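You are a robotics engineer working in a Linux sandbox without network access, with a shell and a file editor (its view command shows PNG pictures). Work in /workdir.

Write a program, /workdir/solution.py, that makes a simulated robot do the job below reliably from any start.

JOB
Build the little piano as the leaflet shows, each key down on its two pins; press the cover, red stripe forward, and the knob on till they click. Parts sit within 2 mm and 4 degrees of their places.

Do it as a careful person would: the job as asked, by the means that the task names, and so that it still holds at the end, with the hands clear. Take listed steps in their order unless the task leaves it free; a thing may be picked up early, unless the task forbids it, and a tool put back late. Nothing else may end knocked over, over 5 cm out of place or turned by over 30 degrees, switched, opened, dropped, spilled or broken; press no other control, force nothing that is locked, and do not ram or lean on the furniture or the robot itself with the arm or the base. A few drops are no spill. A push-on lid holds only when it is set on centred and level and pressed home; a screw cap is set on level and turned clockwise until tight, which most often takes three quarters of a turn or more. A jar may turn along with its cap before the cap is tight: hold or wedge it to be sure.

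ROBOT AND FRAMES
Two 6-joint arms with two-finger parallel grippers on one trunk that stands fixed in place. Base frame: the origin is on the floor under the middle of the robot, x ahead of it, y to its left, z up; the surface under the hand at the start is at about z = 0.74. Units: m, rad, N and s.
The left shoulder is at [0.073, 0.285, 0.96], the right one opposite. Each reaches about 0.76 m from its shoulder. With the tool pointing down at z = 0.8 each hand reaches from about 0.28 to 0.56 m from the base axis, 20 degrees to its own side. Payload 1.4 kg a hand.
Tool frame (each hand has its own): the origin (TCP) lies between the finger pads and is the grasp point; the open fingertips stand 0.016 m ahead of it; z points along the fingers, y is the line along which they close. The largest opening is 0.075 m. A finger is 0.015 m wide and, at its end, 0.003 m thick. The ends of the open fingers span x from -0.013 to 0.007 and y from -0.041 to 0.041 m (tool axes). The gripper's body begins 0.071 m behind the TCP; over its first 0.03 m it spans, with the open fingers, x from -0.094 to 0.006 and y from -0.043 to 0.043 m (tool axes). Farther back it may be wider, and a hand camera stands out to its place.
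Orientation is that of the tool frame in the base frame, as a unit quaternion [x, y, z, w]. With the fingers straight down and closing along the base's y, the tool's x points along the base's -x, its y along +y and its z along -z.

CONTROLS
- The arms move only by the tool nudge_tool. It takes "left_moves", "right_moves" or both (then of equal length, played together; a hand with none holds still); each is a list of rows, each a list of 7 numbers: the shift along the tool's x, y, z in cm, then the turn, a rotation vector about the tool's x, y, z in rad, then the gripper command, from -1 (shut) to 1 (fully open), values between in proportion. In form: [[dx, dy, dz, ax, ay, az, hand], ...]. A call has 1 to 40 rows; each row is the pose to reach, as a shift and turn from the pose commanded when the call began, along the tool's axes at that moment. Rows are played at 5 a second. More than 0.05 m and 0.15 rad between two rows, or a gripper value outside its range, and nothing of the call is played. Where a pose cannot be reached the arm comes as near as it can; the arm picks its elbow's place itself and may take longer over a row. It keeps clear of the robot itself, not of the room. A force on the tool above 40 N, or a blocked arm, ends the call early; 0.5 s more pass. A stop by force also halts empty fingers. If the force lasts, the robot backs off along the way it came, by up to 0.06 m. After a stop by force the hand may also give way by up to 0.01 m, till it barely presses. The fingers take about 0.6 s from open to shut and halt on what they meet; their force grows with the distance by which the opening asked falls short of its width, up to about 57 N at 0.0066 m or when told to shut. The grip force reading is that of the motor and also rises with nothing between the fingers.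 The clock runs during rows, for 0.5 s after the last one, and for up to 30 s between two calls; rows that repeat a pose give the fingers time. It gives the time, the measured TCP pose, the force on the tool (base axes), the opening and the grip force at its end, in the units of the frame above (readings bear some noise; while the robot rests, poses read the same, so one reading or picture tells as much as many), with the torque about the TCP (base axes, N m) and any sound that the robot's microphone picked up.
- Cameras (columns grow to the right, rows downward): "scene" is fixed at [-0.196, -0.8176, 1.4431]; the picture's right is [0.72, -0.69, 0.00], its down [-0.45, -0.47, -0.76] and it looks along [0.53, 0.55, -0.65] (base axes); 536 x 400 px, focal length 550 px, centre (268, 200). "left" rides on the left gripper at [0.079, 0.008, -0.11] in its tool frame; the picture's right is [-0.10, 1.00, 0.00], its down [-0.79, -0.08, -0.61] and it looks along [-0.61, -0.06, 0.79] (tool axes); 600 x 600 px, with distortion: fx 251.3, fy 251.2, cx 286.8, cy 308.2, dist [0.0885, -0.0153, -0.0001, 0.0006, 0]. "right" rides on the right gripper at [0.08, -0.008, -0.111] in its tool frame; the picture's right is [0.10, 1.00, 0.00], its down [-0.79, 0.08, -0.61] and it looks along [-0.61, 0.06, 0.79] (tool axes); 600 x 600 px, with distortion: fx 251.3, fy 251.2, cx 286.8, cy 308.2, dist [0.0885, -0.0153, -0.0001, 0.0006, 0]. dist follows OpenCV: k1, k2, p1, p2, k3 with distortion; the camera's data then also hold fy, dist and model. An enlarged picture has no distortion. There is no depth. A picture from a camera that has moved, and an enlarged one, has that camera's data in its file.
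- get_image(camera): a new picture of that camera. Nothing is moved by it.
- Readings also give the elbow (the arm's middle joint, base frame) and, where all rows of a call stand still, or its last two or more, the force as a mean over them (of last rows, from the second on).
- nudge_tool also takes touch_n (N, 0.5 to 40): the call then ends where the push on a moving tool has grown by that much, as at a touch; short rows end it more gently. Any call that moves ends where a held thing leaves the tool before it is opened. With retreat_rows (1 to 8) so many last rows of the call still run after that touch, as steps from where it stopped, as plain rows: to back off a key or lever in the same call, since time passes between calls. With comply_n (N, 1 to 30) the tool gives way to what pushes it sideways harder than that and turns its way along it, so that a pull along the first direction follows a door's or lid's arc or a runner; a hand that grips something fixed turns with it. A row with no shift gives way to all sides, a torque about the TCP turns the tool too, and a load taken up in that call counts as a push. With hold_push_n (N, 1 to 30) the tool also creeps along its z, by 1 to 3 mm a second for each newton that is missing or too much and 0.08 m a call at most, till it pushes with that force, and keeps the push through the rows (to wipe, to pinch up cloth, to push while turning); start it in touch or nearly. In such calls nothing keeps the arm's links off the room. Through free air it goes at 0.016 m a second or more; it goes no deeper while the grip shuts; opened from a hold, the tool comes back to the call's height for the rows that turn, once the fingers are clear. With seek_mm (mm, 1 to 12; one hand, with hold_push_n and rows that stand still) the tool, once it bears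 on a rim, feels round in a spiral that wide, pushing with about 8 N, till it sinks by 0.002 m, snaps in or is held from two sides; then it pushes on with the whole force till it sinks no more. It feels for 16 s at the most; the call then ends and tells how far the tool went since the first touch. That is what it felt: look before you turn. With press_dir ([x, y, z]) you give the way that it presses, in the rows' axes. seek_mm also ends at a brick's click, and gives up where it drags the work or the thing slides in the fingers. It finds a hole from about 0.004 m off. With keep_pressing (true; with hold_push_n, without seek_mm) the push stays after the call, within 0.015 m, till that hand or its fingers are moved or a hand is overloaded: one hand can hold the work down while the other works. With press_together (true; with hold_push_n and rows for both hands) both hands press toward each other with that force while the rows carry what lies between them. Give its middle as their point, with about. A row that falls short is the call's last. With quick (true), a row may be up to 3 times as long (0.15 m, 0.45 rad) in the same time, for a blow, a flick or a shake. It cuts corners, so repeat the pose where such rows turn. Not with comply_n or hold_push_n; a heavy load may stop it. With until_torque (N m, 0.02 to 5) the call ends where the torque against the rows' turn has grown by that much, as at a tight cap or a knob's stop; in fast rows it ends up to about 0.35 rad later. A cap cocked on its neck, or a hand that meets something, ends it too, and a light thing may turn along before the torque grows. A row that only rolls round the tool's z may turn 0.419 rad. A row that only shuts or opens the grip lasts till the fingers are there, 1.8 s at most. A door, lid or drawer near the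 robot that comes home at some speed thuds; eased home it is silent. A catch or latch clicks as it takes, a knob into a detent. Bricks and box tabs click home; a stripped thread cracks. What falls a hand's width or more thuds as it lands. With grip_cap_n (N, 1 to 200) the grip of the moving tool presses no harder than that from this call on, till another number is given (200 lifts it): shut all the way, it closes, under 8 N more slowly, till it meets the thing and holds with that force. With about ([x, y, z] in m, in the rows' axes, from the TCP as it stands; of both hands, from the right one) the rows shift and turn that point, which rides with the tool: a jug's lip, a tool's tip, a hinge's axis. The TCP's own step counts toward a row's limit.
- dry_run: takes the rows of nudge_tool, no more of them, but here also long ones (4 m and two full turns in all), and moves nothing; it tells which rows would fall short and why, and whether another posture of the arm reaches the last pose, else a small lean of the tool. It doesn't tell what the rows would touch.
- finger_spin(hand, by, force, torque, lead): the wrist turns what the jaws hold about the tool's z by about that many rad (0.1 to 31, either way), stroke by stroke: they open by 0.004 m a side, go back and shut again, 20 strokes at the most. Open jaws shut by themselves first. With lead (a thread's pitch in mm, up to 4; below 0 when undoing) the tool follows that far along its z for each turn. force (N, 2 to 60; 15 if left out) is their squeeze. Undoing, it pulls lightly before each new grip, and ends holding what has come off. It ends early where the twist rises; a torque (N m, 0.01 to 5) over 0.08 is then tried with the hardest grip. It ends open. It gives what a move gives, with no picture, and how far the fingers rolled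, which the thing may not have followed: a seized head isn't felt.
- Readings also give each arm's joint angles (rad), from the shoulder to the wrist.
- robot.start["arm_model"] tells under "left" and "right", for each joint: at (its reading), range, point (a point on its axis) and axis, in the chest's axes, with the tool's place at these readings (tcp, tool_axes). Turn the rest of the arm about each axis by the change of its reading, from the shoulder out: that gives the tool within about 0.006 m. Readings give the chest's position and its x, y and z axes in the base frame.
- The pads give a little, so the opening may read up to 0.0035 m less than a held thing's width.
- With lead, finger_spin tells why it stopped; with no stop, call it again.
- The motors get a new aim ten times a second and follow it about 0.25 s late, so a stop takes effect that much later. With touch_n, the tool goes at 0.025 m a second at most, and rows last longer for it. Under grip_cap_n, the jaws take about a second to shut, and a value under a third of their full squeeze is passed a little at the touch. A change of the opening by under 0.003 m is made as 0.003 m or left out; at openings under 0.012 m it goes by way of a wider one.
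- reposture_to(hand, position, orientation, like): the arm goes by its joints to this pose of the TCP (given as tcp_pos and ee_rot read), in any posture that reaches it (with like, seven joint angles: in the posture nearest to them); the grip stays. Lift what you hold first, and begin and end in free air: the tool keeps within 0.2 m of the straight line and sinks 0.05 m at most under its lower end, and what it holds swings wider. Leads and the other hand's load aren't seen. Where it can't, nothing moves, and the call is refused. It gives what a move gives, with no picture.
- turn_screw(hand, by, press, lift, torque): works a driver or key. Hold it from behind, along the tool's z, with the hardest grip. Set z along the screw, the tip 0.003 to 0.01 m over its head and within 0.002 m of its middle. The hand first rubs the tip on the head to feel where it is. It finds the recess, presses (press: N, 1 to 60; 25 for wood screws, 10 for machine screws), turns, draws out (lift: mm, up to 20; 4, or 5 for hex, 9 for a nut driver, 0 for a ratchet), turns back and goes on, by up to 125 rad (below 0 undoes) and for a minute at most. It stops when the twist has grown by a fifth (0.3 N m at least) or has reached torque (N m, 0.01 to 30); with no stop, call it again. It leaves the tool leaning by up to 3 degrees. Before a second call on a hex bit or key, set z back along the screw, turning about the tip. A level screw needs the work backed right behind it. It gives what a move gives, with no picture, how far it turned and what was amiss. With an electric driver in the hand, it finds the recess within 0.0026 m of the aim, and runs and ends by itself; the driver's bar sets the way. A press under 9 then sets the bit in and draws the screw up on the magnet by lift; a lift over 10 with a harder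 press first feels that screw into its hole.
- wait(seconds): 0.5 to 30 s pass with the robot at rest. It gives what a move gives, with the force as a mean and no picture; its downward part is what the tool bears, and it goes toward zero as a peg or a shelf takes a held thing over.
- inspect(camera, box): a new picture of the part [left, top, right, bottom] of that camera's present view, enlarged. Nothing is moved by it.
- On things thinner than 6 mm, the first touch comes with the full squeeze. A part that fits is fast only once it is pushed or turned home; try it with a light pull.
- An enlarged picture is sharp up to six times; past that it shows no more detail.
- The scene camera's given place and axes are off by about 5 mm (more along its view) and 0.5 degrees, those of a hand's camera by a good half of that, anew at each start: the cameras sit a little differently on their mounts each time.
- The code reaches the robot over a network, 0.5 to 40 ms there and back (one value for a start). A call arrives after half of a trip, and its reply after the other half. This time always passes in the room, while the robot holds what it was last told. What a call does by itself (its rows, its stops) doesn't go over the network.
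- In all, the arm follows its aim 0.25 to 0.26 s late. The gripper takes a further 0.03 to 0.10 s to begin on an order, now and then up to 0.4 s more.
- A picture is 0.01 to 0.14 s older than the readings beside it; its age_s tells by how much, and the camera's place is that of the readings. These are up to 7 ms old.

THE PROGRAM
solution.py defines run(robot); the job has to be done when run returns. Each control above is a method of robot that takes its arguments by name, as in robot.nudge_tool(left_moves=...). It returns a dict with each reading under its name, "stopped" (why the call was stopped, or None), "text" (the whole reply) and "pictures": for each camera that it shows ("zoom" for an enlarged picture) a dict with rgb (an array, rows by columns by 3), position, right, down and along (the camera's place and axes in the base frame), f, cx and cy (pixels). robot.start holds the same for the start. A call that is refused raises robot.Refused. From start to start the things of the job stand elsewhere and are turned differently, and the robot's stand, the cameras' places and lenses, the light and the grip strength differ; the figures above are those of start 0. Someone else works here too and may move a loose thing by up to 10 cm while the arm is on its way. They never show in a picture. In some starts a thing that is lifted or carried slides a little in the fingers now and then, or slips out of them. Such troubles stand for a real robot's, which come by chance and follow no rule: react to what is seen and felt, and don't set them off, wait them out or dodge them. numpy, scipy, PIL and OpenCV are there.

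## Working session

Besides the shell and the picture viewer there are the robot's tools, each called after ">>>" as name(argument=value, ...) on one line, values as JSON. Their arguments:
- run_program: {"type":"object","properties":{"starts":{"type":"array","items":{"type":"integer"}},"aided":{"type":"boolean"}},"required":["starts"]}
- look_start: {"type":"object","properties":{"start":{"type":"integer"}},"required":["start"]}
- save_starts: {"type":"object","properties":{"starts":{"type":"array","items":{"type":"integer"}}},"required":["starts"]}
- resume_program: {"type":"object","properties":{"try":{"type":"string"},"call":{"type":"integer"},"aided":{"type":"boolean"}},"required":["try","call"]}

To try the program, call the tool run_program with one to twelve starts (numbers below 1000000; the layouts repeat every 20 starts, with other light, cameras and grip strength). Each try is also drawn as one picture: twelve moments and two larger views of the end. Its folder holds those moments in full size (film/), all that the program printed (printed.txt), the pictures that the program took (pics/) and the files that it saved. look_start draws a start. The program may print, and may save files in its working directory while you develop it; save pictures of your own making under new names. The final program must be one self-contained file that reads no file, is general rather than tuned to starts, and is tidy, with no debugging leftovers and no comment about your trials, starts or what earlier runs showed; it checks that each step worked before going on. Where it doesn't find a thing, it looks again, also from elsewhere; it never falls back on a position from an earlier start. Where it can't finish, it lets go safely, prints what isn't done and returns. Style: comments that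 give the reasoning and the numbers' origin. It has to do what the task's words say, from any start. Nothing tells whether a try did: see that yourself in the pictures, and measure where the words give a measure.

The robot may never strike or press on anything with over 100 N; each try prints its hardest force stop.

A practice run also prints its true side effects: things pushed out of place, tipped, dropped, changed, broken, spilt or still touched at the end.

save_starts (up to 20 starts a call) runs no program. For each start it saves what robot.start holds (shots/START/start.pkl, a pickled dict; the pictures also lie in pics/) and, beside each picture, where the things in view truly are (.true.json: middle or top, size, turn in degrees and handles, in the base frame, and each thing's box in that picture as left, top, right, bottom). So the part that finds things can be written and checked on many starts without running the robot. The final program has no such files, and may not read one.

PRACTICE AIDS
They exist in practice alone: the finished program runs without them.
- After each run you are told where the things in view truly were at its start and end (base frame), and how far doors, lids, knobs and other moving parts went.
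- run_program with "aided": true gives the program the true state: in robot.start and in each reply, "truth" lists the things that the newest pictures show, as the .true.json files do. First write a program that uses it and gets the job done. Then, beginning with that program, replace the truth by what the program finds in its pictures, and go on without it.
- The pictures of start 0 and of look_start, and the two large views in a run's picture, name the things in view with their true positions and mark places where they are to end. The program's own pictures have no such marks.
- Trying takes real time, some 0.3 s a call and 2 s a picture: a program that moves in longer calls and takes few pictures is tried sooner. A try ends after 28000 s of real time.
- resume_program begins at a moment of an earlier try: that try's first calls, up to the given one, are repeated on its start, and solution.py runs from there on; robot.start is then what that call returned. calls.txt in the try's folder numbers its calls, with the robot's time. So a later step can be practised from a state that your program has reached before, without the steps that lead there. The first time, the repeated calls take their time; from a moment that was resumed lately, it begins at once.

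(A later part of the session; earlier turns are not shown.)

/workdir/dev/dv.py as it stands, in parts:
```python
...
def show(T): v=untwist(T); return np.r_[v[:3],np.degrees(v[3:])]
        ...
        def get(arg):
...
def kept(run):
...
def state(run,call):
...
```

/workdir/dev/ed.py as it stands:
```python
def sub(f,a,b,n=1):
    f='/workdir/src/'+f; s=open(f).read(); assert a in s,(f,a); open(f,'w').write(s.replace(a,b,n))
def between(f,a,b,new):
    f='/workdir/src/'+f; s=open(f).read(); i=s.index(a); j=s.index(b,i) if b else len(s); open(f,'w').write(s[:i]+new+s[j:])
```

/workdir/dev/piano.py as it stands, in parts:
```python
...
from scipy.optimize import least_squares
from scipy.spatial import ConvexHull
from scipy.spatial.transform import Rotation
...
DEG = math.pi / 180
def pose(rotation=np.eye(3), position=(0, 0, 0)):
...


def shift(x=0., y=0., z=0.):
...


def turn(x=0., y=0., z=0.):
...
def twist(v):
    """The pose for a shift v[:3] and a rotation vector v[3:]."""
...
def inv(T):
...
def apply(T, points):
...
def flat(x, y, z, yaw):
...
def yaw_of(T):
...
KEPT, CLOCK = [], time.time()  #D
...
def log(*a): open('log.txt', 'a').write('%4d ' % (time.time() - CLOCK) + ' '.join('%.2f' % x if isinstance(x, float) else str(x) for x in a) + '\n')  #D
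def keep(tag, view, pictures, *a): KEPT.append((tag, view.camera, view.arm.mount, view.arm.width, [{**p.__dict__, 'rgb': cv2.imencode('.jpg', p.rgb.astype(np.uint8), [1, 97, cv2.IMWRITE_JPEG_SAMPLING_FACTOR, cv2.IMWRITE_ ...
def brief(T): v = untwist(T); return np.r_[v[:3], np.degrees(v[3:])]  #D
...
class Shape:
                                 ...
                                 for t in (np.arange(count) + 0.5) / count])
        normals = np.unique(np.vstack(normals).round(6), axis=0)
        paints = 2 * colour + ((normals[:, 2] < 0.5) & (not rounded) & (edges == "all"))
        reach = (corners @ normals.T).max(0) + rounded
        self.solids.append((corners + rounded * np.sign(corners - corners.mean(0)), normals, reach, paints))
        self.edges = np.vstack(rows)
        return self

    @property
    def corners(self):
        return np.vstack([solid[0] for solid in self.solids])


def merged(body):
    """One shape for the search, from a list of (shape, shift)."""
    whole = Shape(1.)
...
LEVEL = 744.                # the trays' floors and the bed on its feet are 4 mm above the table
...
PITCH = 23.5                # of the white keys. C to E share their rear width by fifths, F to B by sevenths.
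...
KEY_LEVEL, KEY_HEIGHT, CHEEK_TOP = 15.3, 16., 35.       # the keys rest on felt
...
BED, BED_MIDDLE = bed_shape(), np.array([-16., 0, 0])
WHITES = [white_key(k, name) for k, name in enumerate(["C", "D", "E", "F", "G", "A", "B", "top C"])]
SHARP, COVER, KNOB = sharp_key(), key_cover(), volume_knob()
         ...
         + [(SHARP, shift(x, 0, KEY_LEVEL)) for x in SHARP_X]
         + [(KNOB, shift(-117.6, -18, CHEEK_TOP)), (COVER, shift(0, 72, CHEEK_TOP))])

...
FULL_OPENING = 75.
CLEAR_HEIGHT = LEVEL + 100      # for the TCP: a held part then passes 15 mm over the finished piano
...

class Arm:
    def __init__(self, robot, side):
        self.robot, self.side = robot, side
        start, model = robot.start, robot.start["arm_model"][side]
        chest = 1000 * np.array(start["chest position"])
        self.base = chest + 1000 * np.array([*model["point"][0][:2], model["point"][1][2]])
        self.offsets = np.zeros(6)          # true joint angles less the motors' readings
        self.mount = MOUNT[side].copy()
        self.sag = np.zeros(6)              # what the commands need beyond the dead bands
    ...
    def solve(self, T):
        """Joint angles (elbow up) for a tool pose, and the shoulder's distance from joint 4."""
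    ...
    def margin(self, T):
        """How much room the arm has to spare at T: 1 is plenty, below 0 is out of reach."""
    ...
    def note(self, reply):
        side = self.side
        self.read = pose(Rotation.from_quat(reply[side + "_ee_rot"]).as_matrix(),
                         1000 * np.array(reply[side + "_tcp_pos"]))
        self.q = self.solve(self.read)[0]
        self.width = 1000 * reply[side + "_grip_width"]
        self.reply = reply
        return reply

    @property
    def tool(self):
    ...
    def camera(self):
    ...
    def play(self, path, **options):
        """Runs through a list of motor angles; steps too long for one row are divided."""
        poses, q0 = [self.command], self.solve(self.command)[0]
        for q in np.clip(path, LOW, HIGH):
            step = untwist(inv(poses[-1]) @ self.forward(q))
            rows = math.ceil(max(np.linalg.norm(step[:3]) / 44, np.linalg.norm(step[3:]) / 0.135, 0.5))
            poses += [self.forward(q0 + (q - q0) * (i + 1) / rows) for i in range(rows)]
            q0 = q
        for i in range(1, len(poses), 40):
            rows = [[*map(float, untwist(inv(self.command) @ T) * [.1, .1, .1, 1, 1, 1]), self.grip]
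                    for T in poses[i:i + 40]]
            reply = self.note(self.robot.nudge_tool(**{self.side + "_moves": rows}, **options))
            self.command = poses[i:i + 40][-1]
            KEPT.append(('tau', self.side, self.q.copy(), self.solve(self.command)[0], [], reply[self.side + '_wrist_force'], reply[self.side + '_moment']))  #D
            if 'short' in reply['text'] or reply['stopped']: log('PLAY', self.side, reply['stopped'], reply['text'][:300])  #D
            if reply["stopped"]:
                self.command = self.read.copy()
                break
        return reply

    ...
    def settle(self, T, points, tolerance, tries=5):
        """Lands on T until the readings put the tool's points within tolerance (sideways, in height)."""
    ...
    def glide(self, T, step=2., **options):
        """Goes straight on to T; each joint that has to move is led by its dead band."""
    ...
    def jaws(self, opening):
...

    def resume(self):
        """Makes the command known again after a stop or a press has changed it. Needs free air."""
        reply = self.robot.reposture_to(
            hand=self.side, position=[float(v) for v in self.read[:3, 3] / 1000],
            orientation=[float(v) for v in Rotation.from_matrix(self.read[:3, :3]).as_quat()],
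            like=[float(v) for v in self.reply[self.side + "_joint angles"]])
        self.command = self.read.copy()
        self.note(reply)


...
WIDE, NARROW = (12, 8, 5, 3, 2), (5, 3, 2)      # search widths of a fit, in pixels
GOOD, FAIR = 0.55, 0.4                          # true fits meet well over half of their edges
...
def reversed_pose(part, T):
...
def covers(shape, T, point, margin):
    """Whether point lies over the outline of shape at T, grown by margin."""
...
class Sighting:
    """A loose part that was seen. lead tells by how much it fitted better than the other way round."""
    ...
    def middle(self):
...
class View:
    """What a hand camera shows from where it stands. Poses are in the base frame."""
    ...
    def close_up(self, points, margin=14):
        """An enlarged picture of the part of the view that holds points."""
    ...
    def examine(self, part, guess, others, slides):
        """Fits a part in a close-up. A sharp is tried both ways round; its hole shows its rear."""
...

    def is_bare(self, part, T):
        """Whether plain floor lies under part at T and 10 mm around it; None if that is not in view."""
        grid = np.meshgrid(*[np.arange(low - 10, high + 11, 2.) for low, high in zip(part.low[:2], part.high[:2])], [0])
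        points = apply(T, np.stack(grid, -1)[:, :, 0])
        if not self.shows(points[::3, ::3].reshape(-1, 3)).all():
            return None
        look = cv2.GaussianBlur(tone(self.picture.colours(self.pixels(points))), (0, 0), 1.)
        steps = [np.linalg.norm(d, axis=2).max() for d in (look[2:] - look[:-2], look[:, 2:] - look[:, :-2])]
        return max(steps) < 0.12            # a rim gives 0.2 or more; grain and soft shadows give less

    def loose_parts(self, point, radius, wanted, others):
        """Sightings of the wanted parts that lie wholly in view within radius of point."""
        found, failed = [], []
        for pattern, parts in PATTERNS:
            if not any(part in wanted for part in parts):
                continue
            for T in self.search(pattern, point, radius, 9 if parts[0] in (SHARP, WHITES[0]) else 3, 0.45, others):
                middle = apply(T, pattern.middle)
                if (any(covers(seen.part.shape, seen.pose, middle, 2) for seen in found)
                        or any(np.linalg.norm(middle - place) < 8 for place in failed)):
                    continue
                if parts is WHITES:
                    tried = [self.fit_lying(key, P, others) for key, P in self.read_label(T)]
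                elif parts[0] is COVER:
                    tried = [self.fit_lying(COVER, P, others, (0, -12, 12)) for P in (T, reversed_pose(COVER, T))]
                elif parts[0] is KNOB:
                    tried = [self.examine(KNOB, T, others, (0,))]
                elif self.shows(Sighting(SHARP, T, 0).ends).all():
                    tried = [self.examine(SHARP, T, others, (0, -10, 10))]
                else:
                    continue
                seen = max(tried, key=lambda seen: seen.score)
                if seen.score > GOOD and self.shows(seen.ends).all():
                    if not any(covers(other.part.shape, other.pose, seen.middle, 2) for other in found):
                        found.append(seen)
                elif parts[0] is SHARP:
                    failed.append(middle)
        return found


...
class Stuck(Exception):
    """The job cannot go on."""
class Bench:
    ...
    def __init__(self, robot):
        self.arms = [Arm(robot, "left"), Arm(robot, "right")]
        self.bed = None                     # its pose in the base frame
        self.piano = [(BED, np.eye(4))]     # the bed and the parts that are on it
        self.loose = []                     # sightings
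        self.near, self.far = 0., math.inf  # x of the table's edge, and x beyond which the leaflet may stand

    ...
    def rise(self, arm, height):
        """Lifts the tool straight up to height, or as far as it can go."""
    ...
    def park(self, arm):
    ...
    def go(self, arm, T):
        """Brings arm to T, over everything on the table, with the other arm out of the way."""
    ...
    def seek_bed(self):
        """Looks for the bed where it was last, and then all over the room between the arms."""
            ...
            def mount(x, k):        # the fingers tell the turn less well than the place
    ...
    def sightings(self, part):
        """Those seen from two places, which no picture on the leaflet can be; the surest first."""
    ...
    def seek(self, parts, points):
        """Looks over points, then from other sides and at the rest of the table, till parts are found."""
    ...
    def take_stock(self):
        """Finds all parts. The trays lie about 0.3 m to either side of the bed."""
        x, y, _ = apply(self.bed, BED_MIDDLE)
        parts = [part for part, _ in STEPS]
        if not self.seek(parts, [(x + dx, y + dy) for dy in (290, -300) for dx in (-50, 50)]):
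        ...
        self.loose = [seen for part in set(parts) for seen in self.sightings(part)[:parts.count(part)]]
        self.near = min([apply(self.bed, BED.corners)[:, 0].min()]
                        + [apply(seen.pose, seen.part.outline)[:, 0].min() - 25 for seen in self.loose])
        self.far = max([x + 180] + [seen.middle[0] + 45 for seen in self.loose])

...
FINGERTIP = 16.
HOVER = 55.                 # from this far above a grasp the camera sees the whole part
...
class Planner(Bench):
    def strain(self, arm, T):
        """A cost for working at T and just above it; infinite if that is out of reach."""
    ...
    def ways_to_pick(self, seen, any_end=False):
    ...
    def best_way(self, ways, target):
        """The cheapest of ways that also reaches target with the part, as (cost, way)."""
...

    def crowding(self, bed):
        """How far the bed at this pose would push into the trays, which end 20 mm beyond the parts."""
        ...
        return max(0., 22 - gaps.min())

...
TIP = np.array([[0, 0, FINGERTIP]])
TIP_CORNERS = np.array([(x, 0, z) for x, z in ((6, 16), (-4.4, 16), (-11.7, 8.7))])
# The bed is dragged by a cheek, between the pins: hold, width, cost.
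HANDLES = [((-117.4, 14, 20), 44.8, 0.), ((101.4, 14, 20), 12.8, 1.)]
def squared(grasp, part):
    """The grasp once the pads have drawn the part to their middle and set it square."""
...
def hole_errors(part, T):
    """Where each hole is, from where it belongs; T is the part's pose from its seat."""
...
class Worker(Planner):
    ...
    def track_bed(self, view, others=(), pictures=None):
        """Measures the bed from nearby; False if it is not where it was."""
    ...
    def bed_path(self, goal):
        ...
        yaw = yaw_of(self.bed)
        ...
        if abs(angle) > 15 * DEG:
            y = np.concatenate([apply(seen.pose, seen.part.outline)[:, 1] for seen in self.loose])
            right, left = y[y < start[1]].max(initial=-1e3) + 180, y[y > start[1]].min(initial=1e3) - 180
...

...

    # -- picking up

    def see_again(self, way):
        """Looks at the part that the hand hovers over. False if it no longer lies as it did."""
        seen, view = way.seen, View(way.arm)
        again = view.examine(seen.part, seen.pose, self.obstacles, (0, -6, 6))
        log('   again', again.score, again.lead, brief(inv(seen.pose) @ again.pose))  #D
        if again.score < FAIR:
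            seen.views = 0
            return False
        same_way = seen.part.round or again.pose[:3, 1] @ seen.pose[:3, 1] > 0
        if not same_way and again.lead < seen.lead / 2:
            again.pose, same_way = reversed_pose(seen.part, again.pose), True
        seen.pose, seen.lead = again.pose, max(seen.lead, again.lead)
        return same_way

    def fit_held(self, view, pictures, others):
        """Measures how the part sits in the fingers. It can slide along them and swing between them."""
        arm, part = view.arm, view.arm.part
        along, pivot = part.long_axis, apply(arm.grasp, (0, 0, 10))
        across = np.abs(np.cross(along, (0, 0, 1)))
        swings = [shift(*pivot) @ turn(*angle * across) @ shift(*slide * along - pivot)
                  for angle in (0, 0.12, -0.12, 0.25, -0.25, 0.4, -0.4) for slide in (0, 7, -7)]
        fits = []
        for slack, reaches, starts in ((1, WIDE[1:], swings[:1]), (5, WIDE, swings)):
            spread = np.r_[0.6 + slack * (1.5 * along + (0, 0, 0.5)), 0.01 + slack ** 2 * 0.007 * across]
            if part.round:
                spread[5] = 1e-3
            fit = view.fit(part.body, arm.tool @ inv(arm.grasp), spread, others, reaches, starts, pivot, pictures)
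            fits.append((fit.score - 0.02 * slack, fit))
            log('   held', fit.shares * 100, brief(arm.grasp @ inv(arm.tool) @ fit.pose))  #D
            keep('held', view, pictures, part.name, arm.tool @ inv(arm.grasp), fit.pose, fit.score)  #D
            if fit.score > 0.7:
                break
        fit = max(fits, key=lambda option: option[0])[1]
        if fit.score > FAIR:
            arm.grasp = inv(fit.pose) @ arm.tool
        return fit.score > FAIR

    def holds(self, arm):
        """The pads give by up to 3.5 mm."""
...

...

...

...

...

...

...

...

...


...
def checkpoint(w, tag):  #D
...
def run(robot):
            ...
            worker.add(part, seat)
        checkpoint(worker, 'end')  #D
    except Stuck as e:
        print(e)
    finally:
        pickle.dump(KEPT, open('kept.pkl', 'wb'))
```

```bash
cd /workdir/dev; python3 - <<'E'
from ed import *
sub('d_things.py',"[(KNOB, shift(-117.6, -18, CHEEK_TOP)), (COVER, shift(0, 72, CHEEK_TOP))]","[(COVER, shift(0, 72, CHEEK_TOP)), (KNOB, shift(-117.6, -18, CHEEK_TOP))]")
between('f_look.py',"    def is_bare","    def loose_parts","")
sub('e_arm.py',"class Arm:",'''class Slipped(Exception):
    """The held part has left the fingers."""


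class Arm:''')
between('e_arm.py',"            KEPT.append(('tau'","        return reply\n\n    def move",'''            if 'short' in reply['text'] or reply['stopped'] or reply.get('heard'): log('PLAY', self.side, reply['stopped'], reply.get('heard'), self.width, [l for l in reply['text'].split('\\n') if not l.startswith(('left', 'right', 'chest'))])  #D
            if reply["stopped"] or "hold_push_n" in options:
                self.resume()
            if self.part and self.width < self.part.width - 5:      # the pads give by 3.5 mm at most
                raise Slipped
            if reply["stopped"]:
                break
''')
sub('e_arm.py','''    def resume(self):
        """Makes the command known again after a stop or a press has changed it. Needs free air."""''','''    def press(self, force):
        """Pushes straight down with force for four seconds; True if a click was heard."""
        down = [float(v) for v in -self.tool[2, :3]]
        return bool(self.play([self.solve(self.command)[0]] * 20, hold_push_n=force, press_dir=down).get("heard"))

    def resume(self):
        """Makes the command known again after a stop or a press has changed it."""''')
sub('g_bench.py',"        self.near, self.far = 0.","        self.floors = []                    # outlines that are known to lie within a tray\n        self.near, self.far = 0.")
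sub('g_bench.py','''        self.near = min([apply(self.bed, BED.corners)[:, 0].min()]
                        + [apply(seen.pose, seen.part.outline)[:, 0].min() - 25 for seen in self.loose])
''','''        points = np.vstack([seen.outline for seen in self.loose])
        self.floors = [ConvexHull(side) for side in (points[points[:, 1] > y], points[points[:, 1] < y]) if len(side)]
        self.near = min(apply(self.bed, BED.corners)[:, 0].min(), points[:, 0].min() - 25)
''')
sub('f_look.py','''    @property
    def ends(self):''','''    @property
    def outline(self):
        """Points all over the floor that it covers."""
        return apply(self.pose, self.part.outline)[:, :2]

    @property
    def ends(self):''')
sub('h_plan.py','''    def crowding(self, bed):''','''    def finger_room(self, seen):
        """The gap beside a part where it is gripped, up to 30 mm."""
        part, gaps = seen.part, [30.]
        across = np.abs(np.cross(part.long_axis, (0, 0, 1)))
        for other in self.loose:
            if other is not seen and other.views > 1:
                points = apply(inv(seen.pose) @ other.pose, other.part.outline) - part.hold
                gaps += list(np.abs(points[np.abs(points @ part.long_axis) < 35] @ across) - part.width / 2)
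        return min(gaps)

    def spots(self, seen):
        """Places on the trays' floors where a part could be set down, 18 mm clear of all else."""
        part = seen.part
        taken = cKDTree(np.vstack([other.outline for other in self.loose if other is not seen and other.views > 1]
                                  + [apply(self.bed, BED_OUTLINE)[:, :2]]))
        for floor in self.floors:
            xs, ys = (np.arange(low + 10, high, 25) for low, high in zip(floor.min_bound, floor.max_bound))
            for x, y, yaw in product(xs, ys, np.arange(1 if part.round else 12) * 30 * DEG):
                spot = Sighting(part, flat(x, y, LEVEL, yaw) @ shift(-part.middle[0], -part.middle[1]), 1.)
                points = spot.outline
                if ((points @ floor.equations[:, :2].T + floor.equations[:, 2]).max() < 5
                        and taken.query(points)[0].min() > 18):
                    yield spot

    def best_detour(self, seen, target):
        """For a part that no grasp brings to target: a way to pick it up, and a spot from which one does."""
        ways, best = self.ways_to_pick(seen, any_end=True), (math.inf, None, None)
        for spot in self.spots(seen):
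            cost, way = self.best_way(ways, spot.pose)
            cost += 0.002 * np.linalg.norm(spot.middle - seen.middle)
            if cost < best[0]:
                best = min(best, (cost + self.best_way(self.ways_to_pick(spot), target)[0], way, spot),
                           key=lambda option: option[0])
        return best[1:]

    def crowding(self, bed):''')
sub('a_geom.py',"import ConvexHull","import ConvexHull, cKDTree")
sub('d_things.py',"WHITES = [","BED_OUTLINE = np.array([(x, y, 0) for x in np.linspace(-140, 108, 18) for y in np.linspace(-91, 92, 14)])\nWHITES = [")
sub('i_work.py',"np.concatenate([apply(seen.pose, seen.part.outline)[:, 1] for seen in self.loose])","np.concatenate([seen.outline[:, 1] for seen in self.loose])")
between('i_work.py',"    # -- picking up",None,'''    # -- picking up

    def see_again(self, way):
        """Looks at the part that the hand hovers over. False if it no longer lies as it did."""
        seen, view = way.seen, View(way.arm)
        again = view.examine(seen.part, seen.pose, self.obstacles, (0, -6, 6))
        log('   again', again.score, again.lead, brief(inv(seen.pose) @ again.pose), again.pose[2, 3])  #D
        if again.score < GOOD:
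            seen.views = 0
            return False
        same_way = seen.part.round or again.pose[:3, 1] @ seen.pose[:3, 1] > 0
        if not same_way and again.lead < seen.lead / 2:
            again.pose, same_way = reversed_pose(seen.part, again.pose), True
        seen.pose, seen.lead = again.pose, max(seen.lead, again.lead)
        return same_way

    def see_closer(self, way):
        """A last look from just above the part, which takes out what the arm erred on its way down."""
        seen, view = way.seen, View(way.arm)
        pictures = [view.close_up(apply(seen.pose, seen.part.shape.corners))]
        fit = view.fit(seen.part.body, seen.pose, [1.5, 1.5, 0.7, .005, .005, 1e-3 if seen.part.round else .01],
                       self.obstacles, NARROW, pivot=seen.part.middle, pictures=pictures)
        log('   closer', fit.score, brief(inv(seen.pose) @ fit.pose))  #D
        keep('closer', view, pictures, seen.part.name, seen.pose, fit.pose, fit.score)  #D
        if fit.score > FAIR:
            seen.pose = fit.pose
        return fit.score > FAIR

    def let_go(self, arm, room):
        """Opens the fingers by room and lifts them off the part."""
        width, arm.part = arm.part.width, None
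        arm.jaws(width + room)
        arm.glide(shift(z=30) @ arm.tool, 4.)

    def pick(self, way):
        """Picks a part up; False if that failed."""
        arm, seen, part = way.arm, way.seen, way.seen.part
        room = np.clip(self.finger_room(seen) - 6, 7, 20)       # a finger is up to 6 mm thick there
        log('pick', part.name, way.note, 'room', room)  #D
        self.go(arm, shift(z=HOVER) @ way.pick)
        arm.jaws(part.width + room)
        if not self.see_again(way):
            return False
        arm.settle(shift(z=part.high[2] - part.hold[2] + 5) @ way.pick, TIP, (room / 6, 4), 4)
        if not self.see_closer(way):
            return False
        arm.glide(way.pick, 3.)
        for _ in range(3):
            error = (apply(arm.tool, TIP) - apply(way.pick, TIP))[0]
            log('   at pick', error)  #D
            if abs(error[2]) < 1.2:
                break
            arm.glide(shift(z=8) @ way.pick, 3.)
            arm.glide(shift(z=-np.clip(error[2] / 2, -2, 2)) @ way.pick, 2.)
        grasp = squared(inv(way.pick @ inv(way.approach)) @ arm.tool, part)
        arm.jaws(0)
        arm.part, arm.grasp = part, grasp
        log('   width', arm.width, brief(grasp))  #D
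        if not -5 < arm.width - part.width < 2.5:
            self.let_go(arm, room)
            return False
        self.loose.remove(seen)
        arm.glide(shift(z=25) @ arm.tool, 4.)
        return True

    def fit_held(self, view, pictures):
        """Measures how the part sits in the fingers. It can slide along them and swing between them.

        A sharp has so few edges that wrong poses may meet a good share of them. So it is always
        searched for widely, and the pose that meets the most points is taken.
        """
        arm, part = view.arm, view.arm.part
        along, pivot = part.long_axis, apply(arm.grasp, (0, 0, 10))
        across = np.abs(np.cross(along, (0, 0, 1)))

        def fit_from(slack, angle, slide):
            spread = np.r_[0.6 + slack * (1.5 * along + (0, 0, 0.5)), 0.01 + slack ** 2 * 0.007 * across]
            if part.round:
                spread[5] = 1e-3
            start = shift(*pivot) @ turn(*angle * across) @ shift(*slide * along - pivot)
            return view.fit(part.body, arm.tool @ inv(arm.grasp), spread, () if part is SHARP else self.obstacles,
                            WIDE[1:], [start], pivot, pictures)

        fit = fit_from(1, 0, 0)
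        log('   held', fit.shares * 100, fit.support, brief(arm.grasp @ inv(arm.tool) @ fit.pose))  #D
        keep('held', view, pictures, part.name, arm.tool @ inv(arm.grasp), fit.pose, fit.score)  #D
        if fit.score < 0.6 or part is SHARP:
            moved = max((fit_from(5, angle, slide) for angle in np.arange(-4, 5) * 0.1 for slide in (0, 6, -6)),
                        key=lambda fit: fit.support @ along[:2])
            log('   moved', moved.shares * 100, moved.support, brief(arm.grasp @ inv(arm.tool) @ moved.pose))  #D
            if moved.support @ along[:2] > 1.25 * fit.support @ along[:2]:
                fit = moved
        if fit.score > FAIR:
            arm.grasp = inv(fit.pose) @ arm.tool
        return fit.score > FAIR

    def set_down(self, arm, spot):
        """Lays the held part down on spot. False if something is in the way there."""
        T = spot.pose @ arm.grasp
        log('set down', brief(spot.pose))  #D
        self.go(arm, shift(z=HOVER) @ T)
        arm.settle(shift(z=20) @ T, TIP, (3, 4), 2)
        arm.glide(shift(z=-1) @ T)
        if arm.tool[2, 3] > T[2, 3] + 6:
            self.rise(arm, CLEAR_HEIGHT)
            return False
        lying = arm.tool @ inv(arm.grasp)
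        spot.pose, spot.views = flat(*lying[:2, 3], LEVEL, yaw_of(lying)), 2
        self.loose.append(spot)
        self.let_go(arm, 12)
        return True

    def put_aside(self, arm):
        """Lays the held part down on the nearest free spot within reach."""
        held = Sighting(arm.part, arm.tool @ inv(arm.grasp), 1.)
        spots = sorted(self.spots(held), key=lambda spot: self.strain(arm, spot.pose @ arm.grasp)
                       + 0.002 * np.linalg.norm(spot.middle - held.middle))
        for spot in spots[:40:10]:
            if self.strain(arm, spot.pose @ arm.grasp) < math.inf and self.set_down(arm, spot):
                return
        raise Stuck("there is no room to lay the %s down" % arm.part.name)

    # -- putting in

    def over(self, arm, seat, height):
        """The tool's pose that holds its part height above seat."""
        return self.bed @ seat @ shift(z=height) @ arm.grasp

    def hover(self, arm, seat):
        """Where the held part is looked at. A sharp shows best against the white of E and F."""
        height = HOVER - 10
        if arm.part is SHARP:
            eye = apply(arm.grasp, arm.mount[:3, 3])
            front = SHARP.low[1] + (SHARP.low[1] - eye[1]) * (height - KEY_HEIGHT) / eye[2]
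            T = self.over(arm, shift(-PITCH, -54 - front, KEY_LEVEL), height)
            if arm.margin(T) > 0:
                return T
        return self.over(arm, seat, height)

    def measure(self, arm, seat, refit=True):
        """The held part's hole errors, with it and the bed seen in the same pictures.

        None if either is not seen.
        """
        view, corners = View(arm), arm.part.shape.corners
        pictures = [view.picture, view.close_up(apply(arm.tool @ inv(arm.grasp), corners[corners[:, 1] > -45]))]
        if not self.track_bed(view, arm.load, pictures):
            self.rise(arm, CLEAR_HEIGHT)
            self.seek_bed()
            return None
        if refit and not self.fit_held(view, pictures[arm.part is SHARP:]):
            return None
        errors = hole_errors(arm.part, inv(self.bed @ seat) @ arm.tool @ inv(arm.grasp))
        log('  holes', errors.ravel())  #D
        return errors

    def line_up(self, arm, seat):
        """Brings the holes right over their pins, whose points catch within about 1.5 mm."""
        part = arm.part
        height = part.pins.max() + 4
        for n in range(8):
            arm.settle(self.over(arm, seat, height), apply(inv(arm.grasp), part.holes), (0.5 if n else 2.5, 1.5), 4)
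            errors = self.measure(arm, seat, part is not SHARP)
            if errors is None:
                return False
            if np.linalg.norm(errors[:, :2], axis=1).max() < 0.7 + 0.07 * n and np.abs(errors[:, 2] - height).max() < 2.5:
                return True
        return False

    def lower(self, arm, seat):
        """Slides the part down its pins as far as the fingers have room. True if it is on all of them."""
        part = arm.part
        height = max(0., part.beside + 0.7 - seat[2, 3] - apply(arm.grasp, TIP_CORNERS)[:, 2].min())
        arm.glide(self.over(arm, seat, height))
        log('   glide', height, hole_errors(part, inv(self.bed @ seat) @ arm.tool @ inv(arm.grasp)).ravel(), arm.reply[arm.side + '_wrist_force'])  #D
        errors = self.measure(arm, seat, part is not SHARP)
        if errors is None:
            return False
        # A pin that is not yet well inside its hole has to be right under it.
        allowed = np.where(errors[:, 2] < part.pins - 3, 2.5, 1.2)
        return (errors[:, 2] < height + 4.5).all() and (np.linalg.norm(errors[:, :2], axis=1) < allowed).all()

    def insert(self, arm, seat):
        """Brings the held part onto its pins. If it catches, it is tried again a little to the side."""
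        for dx, dy in ((0, 0), (0, 0), (0, 1.2), (0, -1.2), (0.8, 0), (-0.8, 0)):
            aim = seat @ shift(dx, dy)
            if min(arm.margin(self.over(arm, seat, height)) for height in (0, 40)) < 0:
                return False
            self.go(arm, self.hover(arm, seat))
            if self.measure(arm, seat) is not None and self.line_up(arm, aim):
                if self.lower(arm, aim):
                    return True
                arm.glide(shift(z=25) @ arm.tool, 3.)
        return False

    # -- making sure

    def look_at_seat(self, arm, part, seat):
        """Where a part that was let go over its seat has come to lie; None if it is not seen there."""
        view = View(arm)
        pictures = [view.picture, view.close_up(apply(self.bed @ seat, part.shape.corners))]
        self.track_bed(view, [(part.shape, self.bed @ seat)], pictures)
        across = np.abs(np.cross(part.long_axis, (0, 0, 1)))
        spread = np.r_[0.5, 0.5, 4, 0.004 + 0.05 * across * (not part.round)]
        fit = view.fit(part.body, self.bed @ seat, spread, self.obstacles, WIDE, pivot=part.middle, pictures=pictures[1:])
        keep('seated', view, pictures, part.name, self.bed @ seat, fit.pose, fit.score)  #D
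        log('  seated', fit.shares * 100, hole_errors(part, inv(self.bed @ seat) @ fit.pose).ravel())  #D
        return hole_errors(part, inv(self.bed @ seat) @ fit.pose) if fit.score > GOOD else None

    def push_down(self, arm, part, seat, grasp, points, force):
        """Presses on points of a seated part's top with shut fingertips. True if a click was heard."""
        clicked = False
        for point in points:
            T = self.bed @ seat @ pose(grasp[:3, :3], (*point[:2], part.high[2])) @ shift(z=-FINGERTIP)
            if arm.margin(T) < 0:
                continue
            self.go(arm, shift(z=35) @ T)
            arm.jaws(0)
            arm.settle(shift(z=15) @ T, TIP, (1.5, 3), 3)
            arm.glide(T)
            clicked |= arm.press(force)
            log('   pushed', clicked, apply(inv(T) @ arm.tool, TIP) - TIP)  #D
            arm.glide(shift(z=30) @ T, 4.)
        return clicked

    def seat_part(self, arm, seat):
        """Lets go of the part that is on its pins and sees it home. True if it sits."""
        part, grasp = arm.part, arm.grasp
        snaps = part in (COVER, KNOB)
        clicked = snaps and arm.press(PRESS)
        self.let_go(arm, 7)
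        for attempt in range(3):
            errors = self.look_at_seat(arm, part, seat)
            if clicked == snaps and errors is not None and np.abs(errors).max() < 2.5:
                return True
            if attempt < 2:
                clicked |= snaps & self.push_down(arm, part, seat, grasp, part.holes if snaps else [part.hold], PRESS if snaps else 5.)
        return False

    def add(self, part, seat):
        """One step of the leaflet."""
        for _ in range(8):
            if not self.sightings(part) and not self.seek([part], [seen.middle[:2] for seen in self.loose if seen.part is part]):
                raise Stuck("the %s is not to be found" % part.name)
            target, spot = self.bed @ seat, None
            way = min((self.best_way(self.ways_to_pick(seen), target) for seen in self.sightings(part)),
                      key=lambda option: option[0])[1]
            if way is None:
                way, spot = self.best_detour(self.sightings(part)[0], target)
            if way is None:
                raise Stuck("the %s cannot be brought to its place" % part.name)
            arm = way.arm
            try:
                if not self.pick(way):
                    continue
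                if not (self.set_down(arm, spot) if spot else self.insert(arm, seat)):
                    self.put_aside(arm)
                elif not spot:
                    if not self.seat_part(arm, seat):
                        raise Stuck("not seated")
                    self.piano.append((part.shape, seat))
                    return
            except Slipped:
                log('SLIPPED', brief(arm.tool))  #D
                lost = Sighting(part, arm.tool @ inv(arm.grasp), 0.)
                lost.views, arm.part = 0, None
                self.loose.append(lost)
                arm.jaws(FULL_OPENING)
        raise Stuck("the %s would not go in" % part.name)


''')
sub('i_work.py',"# The bed is dragged","PRESS = 28.                 # N; push fits need up to 30, and the arm presses a little harder than told\n# The bed is dragged")
sub('z_run.py',"        checkpoint(worker, 'end')  #D\n","        checkpoint(worker, 'end')  #D\n        for arm in worker.arms:\n            worker.park(arm)\n")
E
cd ..; ./build.sh; cd dev; cat > t30.py <<'E'
from dv import *
import piano
piano.log=lambda *a: print(*a) if V else None
V=False
def fake(v,guess,part):
    v.arm=type('A',(),{})(); v.arm.tool=v.camera@inv(v.mount); v.arm.part=part; v.arm.grasp=inv(guess)@v.arm.tool; v.arm.mount=v.mount; v.arm.width=v.width
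if __name__=='__main__':
  K=[k for k in kept('024') if k[0]=='held' and k[3]=='sharp']; w=state('024',391); rng=np.random.default_rng(0)
  for i in (0,4,7,10,13):
    tag,v,P,name,guess,T,sc=K[i]; row=[]
    for k in range(6):
        d=shift(0,14,16)@twist(np.array([0,5,3,.15,0,0])*rng.normal(size=6)*(k>0))@shift(0,-14,-16)
        fake(v,T@d,SHARP); V=k==0; t=time.time(); ok=w.fit_held(v,P[-1:]); e=hole_errors(SHARP,inv(T)@v.arm.tool@inv(v.arm.grasp))
        print('  ',ok,show(d)[1:4],e.ravel(),round(time.time()-t,1))
E
python3 t30.py
```

```text
   held [88.15 80.99] [196.13  41.71] [ 0.07 -0.27  0.44 -0.23 -0.16  0.01]
   moved [88.79 88.58] [196.66  48.28] [ 0.11 -0.42  0.74 -0.4  -0.26  0.01]
   True [0. 0. 0.] [ 0.06 -0.27  0.18  0.07 -0.27  0.55] 0.6
   True [  1.97   0.82 -10.88] [ 0.04 -0.2   0.15  0.06 -0.2   0.37] 0.6
   True [-2.76 -2.11 -6.29] [ 0.05 -0.26  0.17  0.07 -0.25  0.51] 0.6
   True [ 8.76 -2.9  11.74] [ 0.08 -0.35  0.23  0.09 -0.35  0.72] 0.6
   True [-1.6  -0.15 -7.92] [ 0.09 -0.4   0.26  0.1  -0.4   0.83] 0.5
   True [ 0.3  -1.56  4.65] [  0.01  -1.19  22.62   0.27   5.06 -10.34] 0.5
   held [73.05 79.08] [120.87  44.71] [-0.   -0.01  0.11  0.01  0.01  0.01]
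   moved [75.52 92.12] [128.14  53.72] [ 0.04 -0.48  1.73 -1.08 -0.1   0.04]
   True [0. 0. 0.] [-0.02 -0.01  0.12 -0.   -0.01  0.1 ] 0.6
   True [ 3.17  1.47 -2.7 ] [ 0.01 -0.51  0.53  0.07 -0.49  2.26] 0.6
   True [  3.92   3.86 -10.38] [ -0.48  -4.05 -14.49   0.04  -0.41  10.87] 0.6
   True [ 3.72 -0.08  5.98] [ 0.01 -0.5   0.53  0.07 -0.48  2.24] 0.6
   True [-7.    6.3  -4.26] [ 0.04 -3.28  2.92 -0.06 -3.09  8.8 ] 0.6
   True [  2.17   7.31 -18.94] [ -0.51  -4.12 -14.46   0.03  -0.45  10.98] 0.6
   held [88.82 78.95] [155.14  44.48] [-0.01  0.02  0.01  0.07  0.01  0.01]
   moved [90.57 92.42] [185.16  53.21] [ 0.1  -0.47  1.62 -0.98 -0.25  0.04]
   True [0. 0. 0.] [-0.02  0.02  0.09 -0.    0.02 -0.02] 0.5
   True [ 8.56  1.97 -5.44] [ 0.06 -0.49  0.54  0.12 -0.48  2.11] 0.5
   True [ 6.5  -0.66 11.13] [ 0.05 -0.46  0.51  0.11 -0.45  1.97] 0.5
   True [ 6.2   0.34 -6.32] [ 0.05 -0.44  0.49  0.11 -0.43  1.9 ] 0.5
   True [ -5.96  -0.75 -12.05] [-0.02  0.04  0.07 -0.    0.04 -0.09] 0.5
   True [ -8.17   5.59 -11.  ] [ 0.06 -0.49  0.54  0.11 -0.48  1.99] 0.5
   held [85.16 79.52] [193.14  44.69] [ 0.09 -0.23  1.   -0.07 -0.2  -0.02]
   moved [83.35 92.28] [187.85  55.03] [ 0.22 -0.56  2.04 -0.74 -0.46 -0.01]
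   True [0. 0. 0.] [ 0.11 -0.23  0.92  0.09 -0.23  1.03] 0.6
   True [-1.97  2.84  6.24] [ 0.25 -0.62  1.26  0.24 -0.61  2.63] 0.6
   True [  1.14   3.57 -12.26] [ 0.14 -0.51  1.16  0.13 -0.5   2.19] 0.6
   True [-1.    0.64 -8.85] [ 0.22 -0.55  1.2   0.21 -0.54  2.33] 0.6
   True [ 9.27 -2.03  8.95] [ 0.15 -0.32  1.01  0.12 -0.32  1.4 ] 0.6
   True [7.19 0.16 3.64] [ 0.23 -0.56  1.21  0.22 -0.55  2.38] 0.6
   held [83.54 79.04] [119.77  43.97] [-0.02  0.01 -0.01  0.01  0.03  0.02]
   moved [82.96 82.54] [118.15  45.88] [-0.01 -0.    0.05 -0.04  0.03  0.02]
   True [0. 0. 0.] [-0.04  0.01  0.01 -0.01  0.01 -0.02] 0.5
   True [-0.77 -1.43 -4.39] [-0.04  0.01 -0.   -0.01  0.01 -0.04] 0.5
   True [ -5.27   2.4  -20.61] [-0.04  0.02 -0.01 -0.01  0.02 -0.04] 0.5
   True [-1.3   5.55 -0.43] [ 0.02 -0.62  0.57  0.06 -0.6   2.45] 0.6
   True [4.7  3.1  0.41] [-0.   -0.46  0.38  0.03 -0.44  2.01] 0.5
   True [ 1.86 -6.38  8.84] [-0.06  0.33 -0.2  -0.02  0.35 -1.94] 0.5
```

```bash
cd /workdir; cat build.sh; wc -l src/*.py; cat src/a_geom.py src/z_run.py src/y_dev.py
```

```text
#!/bin/bash
# build.sh [LAST [RUN CALL]]
cd /workdir; cat src/*.py > dev/piano.py; cp dev/piano.py solution.py
[ -n "$1" ] && echo "LAST = $1" >> solution.py
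[ -n "$2" ] && python3 -c "import glob;print('STATE =',open(glob.glob('runs/$2*/state_$3.pkl')[0],'rb').read())" >> solution.py
python3 -m py_compile solution.py
   78 src/a_geom.py
   35 src/b_pic.py
  288 src/c_fit.py
  121 src/d_things.py
  220 src/e_arm.py
  175 src/f_look.py
  188 src/g_bench.py
  163 src/h_plan.py
  379 src/i_work.py
   22 src/y_dev.py
   20 src/z_run.py
 1689 total
import math
from itertools import product, takewhile

import cv2
import numpy as np
from scipy.optimize import least_squares
from scipy.spatial import ConvexHull, cKDTree
from scipy.spatial.transform import Rotation

# ----------------------------------------------------------------------------------------
# Poses: 4 x 4 matrices, millimetres and radians
# ----------------------------------------------------------------------------------------

DEG = math.pi / 180


def pose(rotation=np.eye(3), position=(0, 0, 0)):
    T = np.eye(4)
    T[:3, :3], T[:3, 3] = rotation, position
    return T


def shift(x=0., y=0., z=0.):
    return pose(position=(x, y, z))


def turn(x=0., y=0., z=0.):
    return pose(cv2.Rodrigues(np.array([x, y, z], float))[0])


def twist(v):
    """The pose for a shift v[:3] and a rotation vector v[3:]."""
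    return shift(*v[:3]) @ turn(*v[3:])


def untwist(T):
    return np.r_[T[:3, 3], Rotation.from_matrix(T[:3, :3]).as_rotvec()]


def inv(T):
    return pose(T[:3, :3].T, -T[:3, :3].T @ T[:3, 3])


def apply(T, points):
    return np.asarray(points, float) @ T[:3, :3].T + T[:3, 3]


def unit(v):
    v = np.asarray(v, float)
    return v / np.maximum(np.linalg.norm(v, axis=-1, keepdims=True), 1e-12)


def flat(x, y, z, yaw):
    return shift(x, y, z) @ turn(z=yaw)


def yaw_of(T):
    return math.atan2(T[1, 0] - T[0, 1], T[0, 0] + T[1, 1])


def tilt_of(T):
    return math.acos(min(1., max(-1., T[2, 2])))


def wrap(angle):
    return (angle + math.pi) % (2 * math.pi) - math.pi


def blend(A, B, t):
    return A @ twist(t * untwist(inv(A) @ B))


import time, pickle  #D
KEPT, CLOCK = [], time.time()  #D
np.set_printoptions(precision=1, suppress=True, linewidth=200)  #D
def log(*a): open('log.txt', 'a').write('%4d ' % (time.time() - CLOCK) + ' '.join('%.2f' % x if isinstance(x, float) else str(x) for x in a) + '\n')  #D
def keep(tag, view, pictures, *a): KEPT.append((tag, view.camera, view.arm.mount, view.arm.width, [{**p.__dict__, 'rgb': cv2.imencode('.jpg', p.rgb.astype(np.uint8), [1, 97, cv2.IMWRITE_JPEG_SAMPLING_FACTOR, cv2.IMWRITE_JPEG_SAMPLING_FACTOR_444])[1]} for p in pictures], *a))  #D
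def brief(T): v = untwist(T); return np.r_[v[:3], np.degrees(v[3:])]  #D
def run(robot):
    robot = Counted(robot)  #D
    worker = restore(Worker, robot, STATE) if STATE else Worker(robot)
    try:
        if worker.bed is None:
            worker.calibrate()
            worker.take_stock()
            checkpoint(worker, 'stock')  #D
        if len(worker.piano) == 1:
            worker.place_bed()
        for part, seat in STEPS[len(worker.piano) - 1:LAST]:
            checkpoint(worker, part.name)  #D
            worker.add(part, seat)
        checkpoint(worker, 'end')  #D
        for arm in worker.arms:
            worker.park(arm)
    except Stuck as e:
        print(e)
    finally:
        pickle.dump(KEPT, open('kept.pkl', 'wb'))
import io, os  #D
class Counted:  #D
    def __init__(self, robot, calls=0): self.robot, self.calls = robot, calls  #D
    def __getattr__(self, name):  #D
        f = getattr(self.robot, name)  #D
        if name in ('start', 'Refused'): return f  #D
        def call(**k): self.calls += 1; return f(**k)  #D
        return call  #D
SHARED = [BED, *WHITES, SHARP, COVER, KNOB] + [p.shape for p in (*WHITES, SHARP, COVER, KNOB)]  #D
class Saver(pickle.Pickler):  #D
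    def persistent_id(self, o): return 'robot' if isinstance(o, Counted) else next((i for i, s in enumerate(SHARED) if s is o), None)  #D
def checkpoint(w, tag):  #D
    robot = w.arms[0].robot  #D
    state = {**w.__dict__, 'arms': [{**a.__dict__, 'reply': {k: v for k, v in a.reply.items() if k != 'pictures'}} for a in w.arms], 'loose': [s.__dict__ for s in w.loose]}  #D
    with open('state_%d.pkl' % robot.calls, 'wb') as f: Saver(f).dump((robot.calls, state))  #D
    log('CHECKPOINT', robot.calls, tag)  #D
def restore(cls, robot, data):  #D
    u = pickle.Unpickler(io.BytesIO(data)); u.persistent_load = lambda i: robot if i == 'robot' else SHARED[i]  #D
    robot.calls, state = u.load()  #D
    def make(c, d): o = c.__new__(c); o.__dict__.update(d); return o  #D
    return make(cls, {**state, 'arms': [make(Arm, a) for a in state['arms']], 'loose': [make(Sighting, s) for s in state['loose']]})  #D
STATE, LAST = None, 15  #D
```

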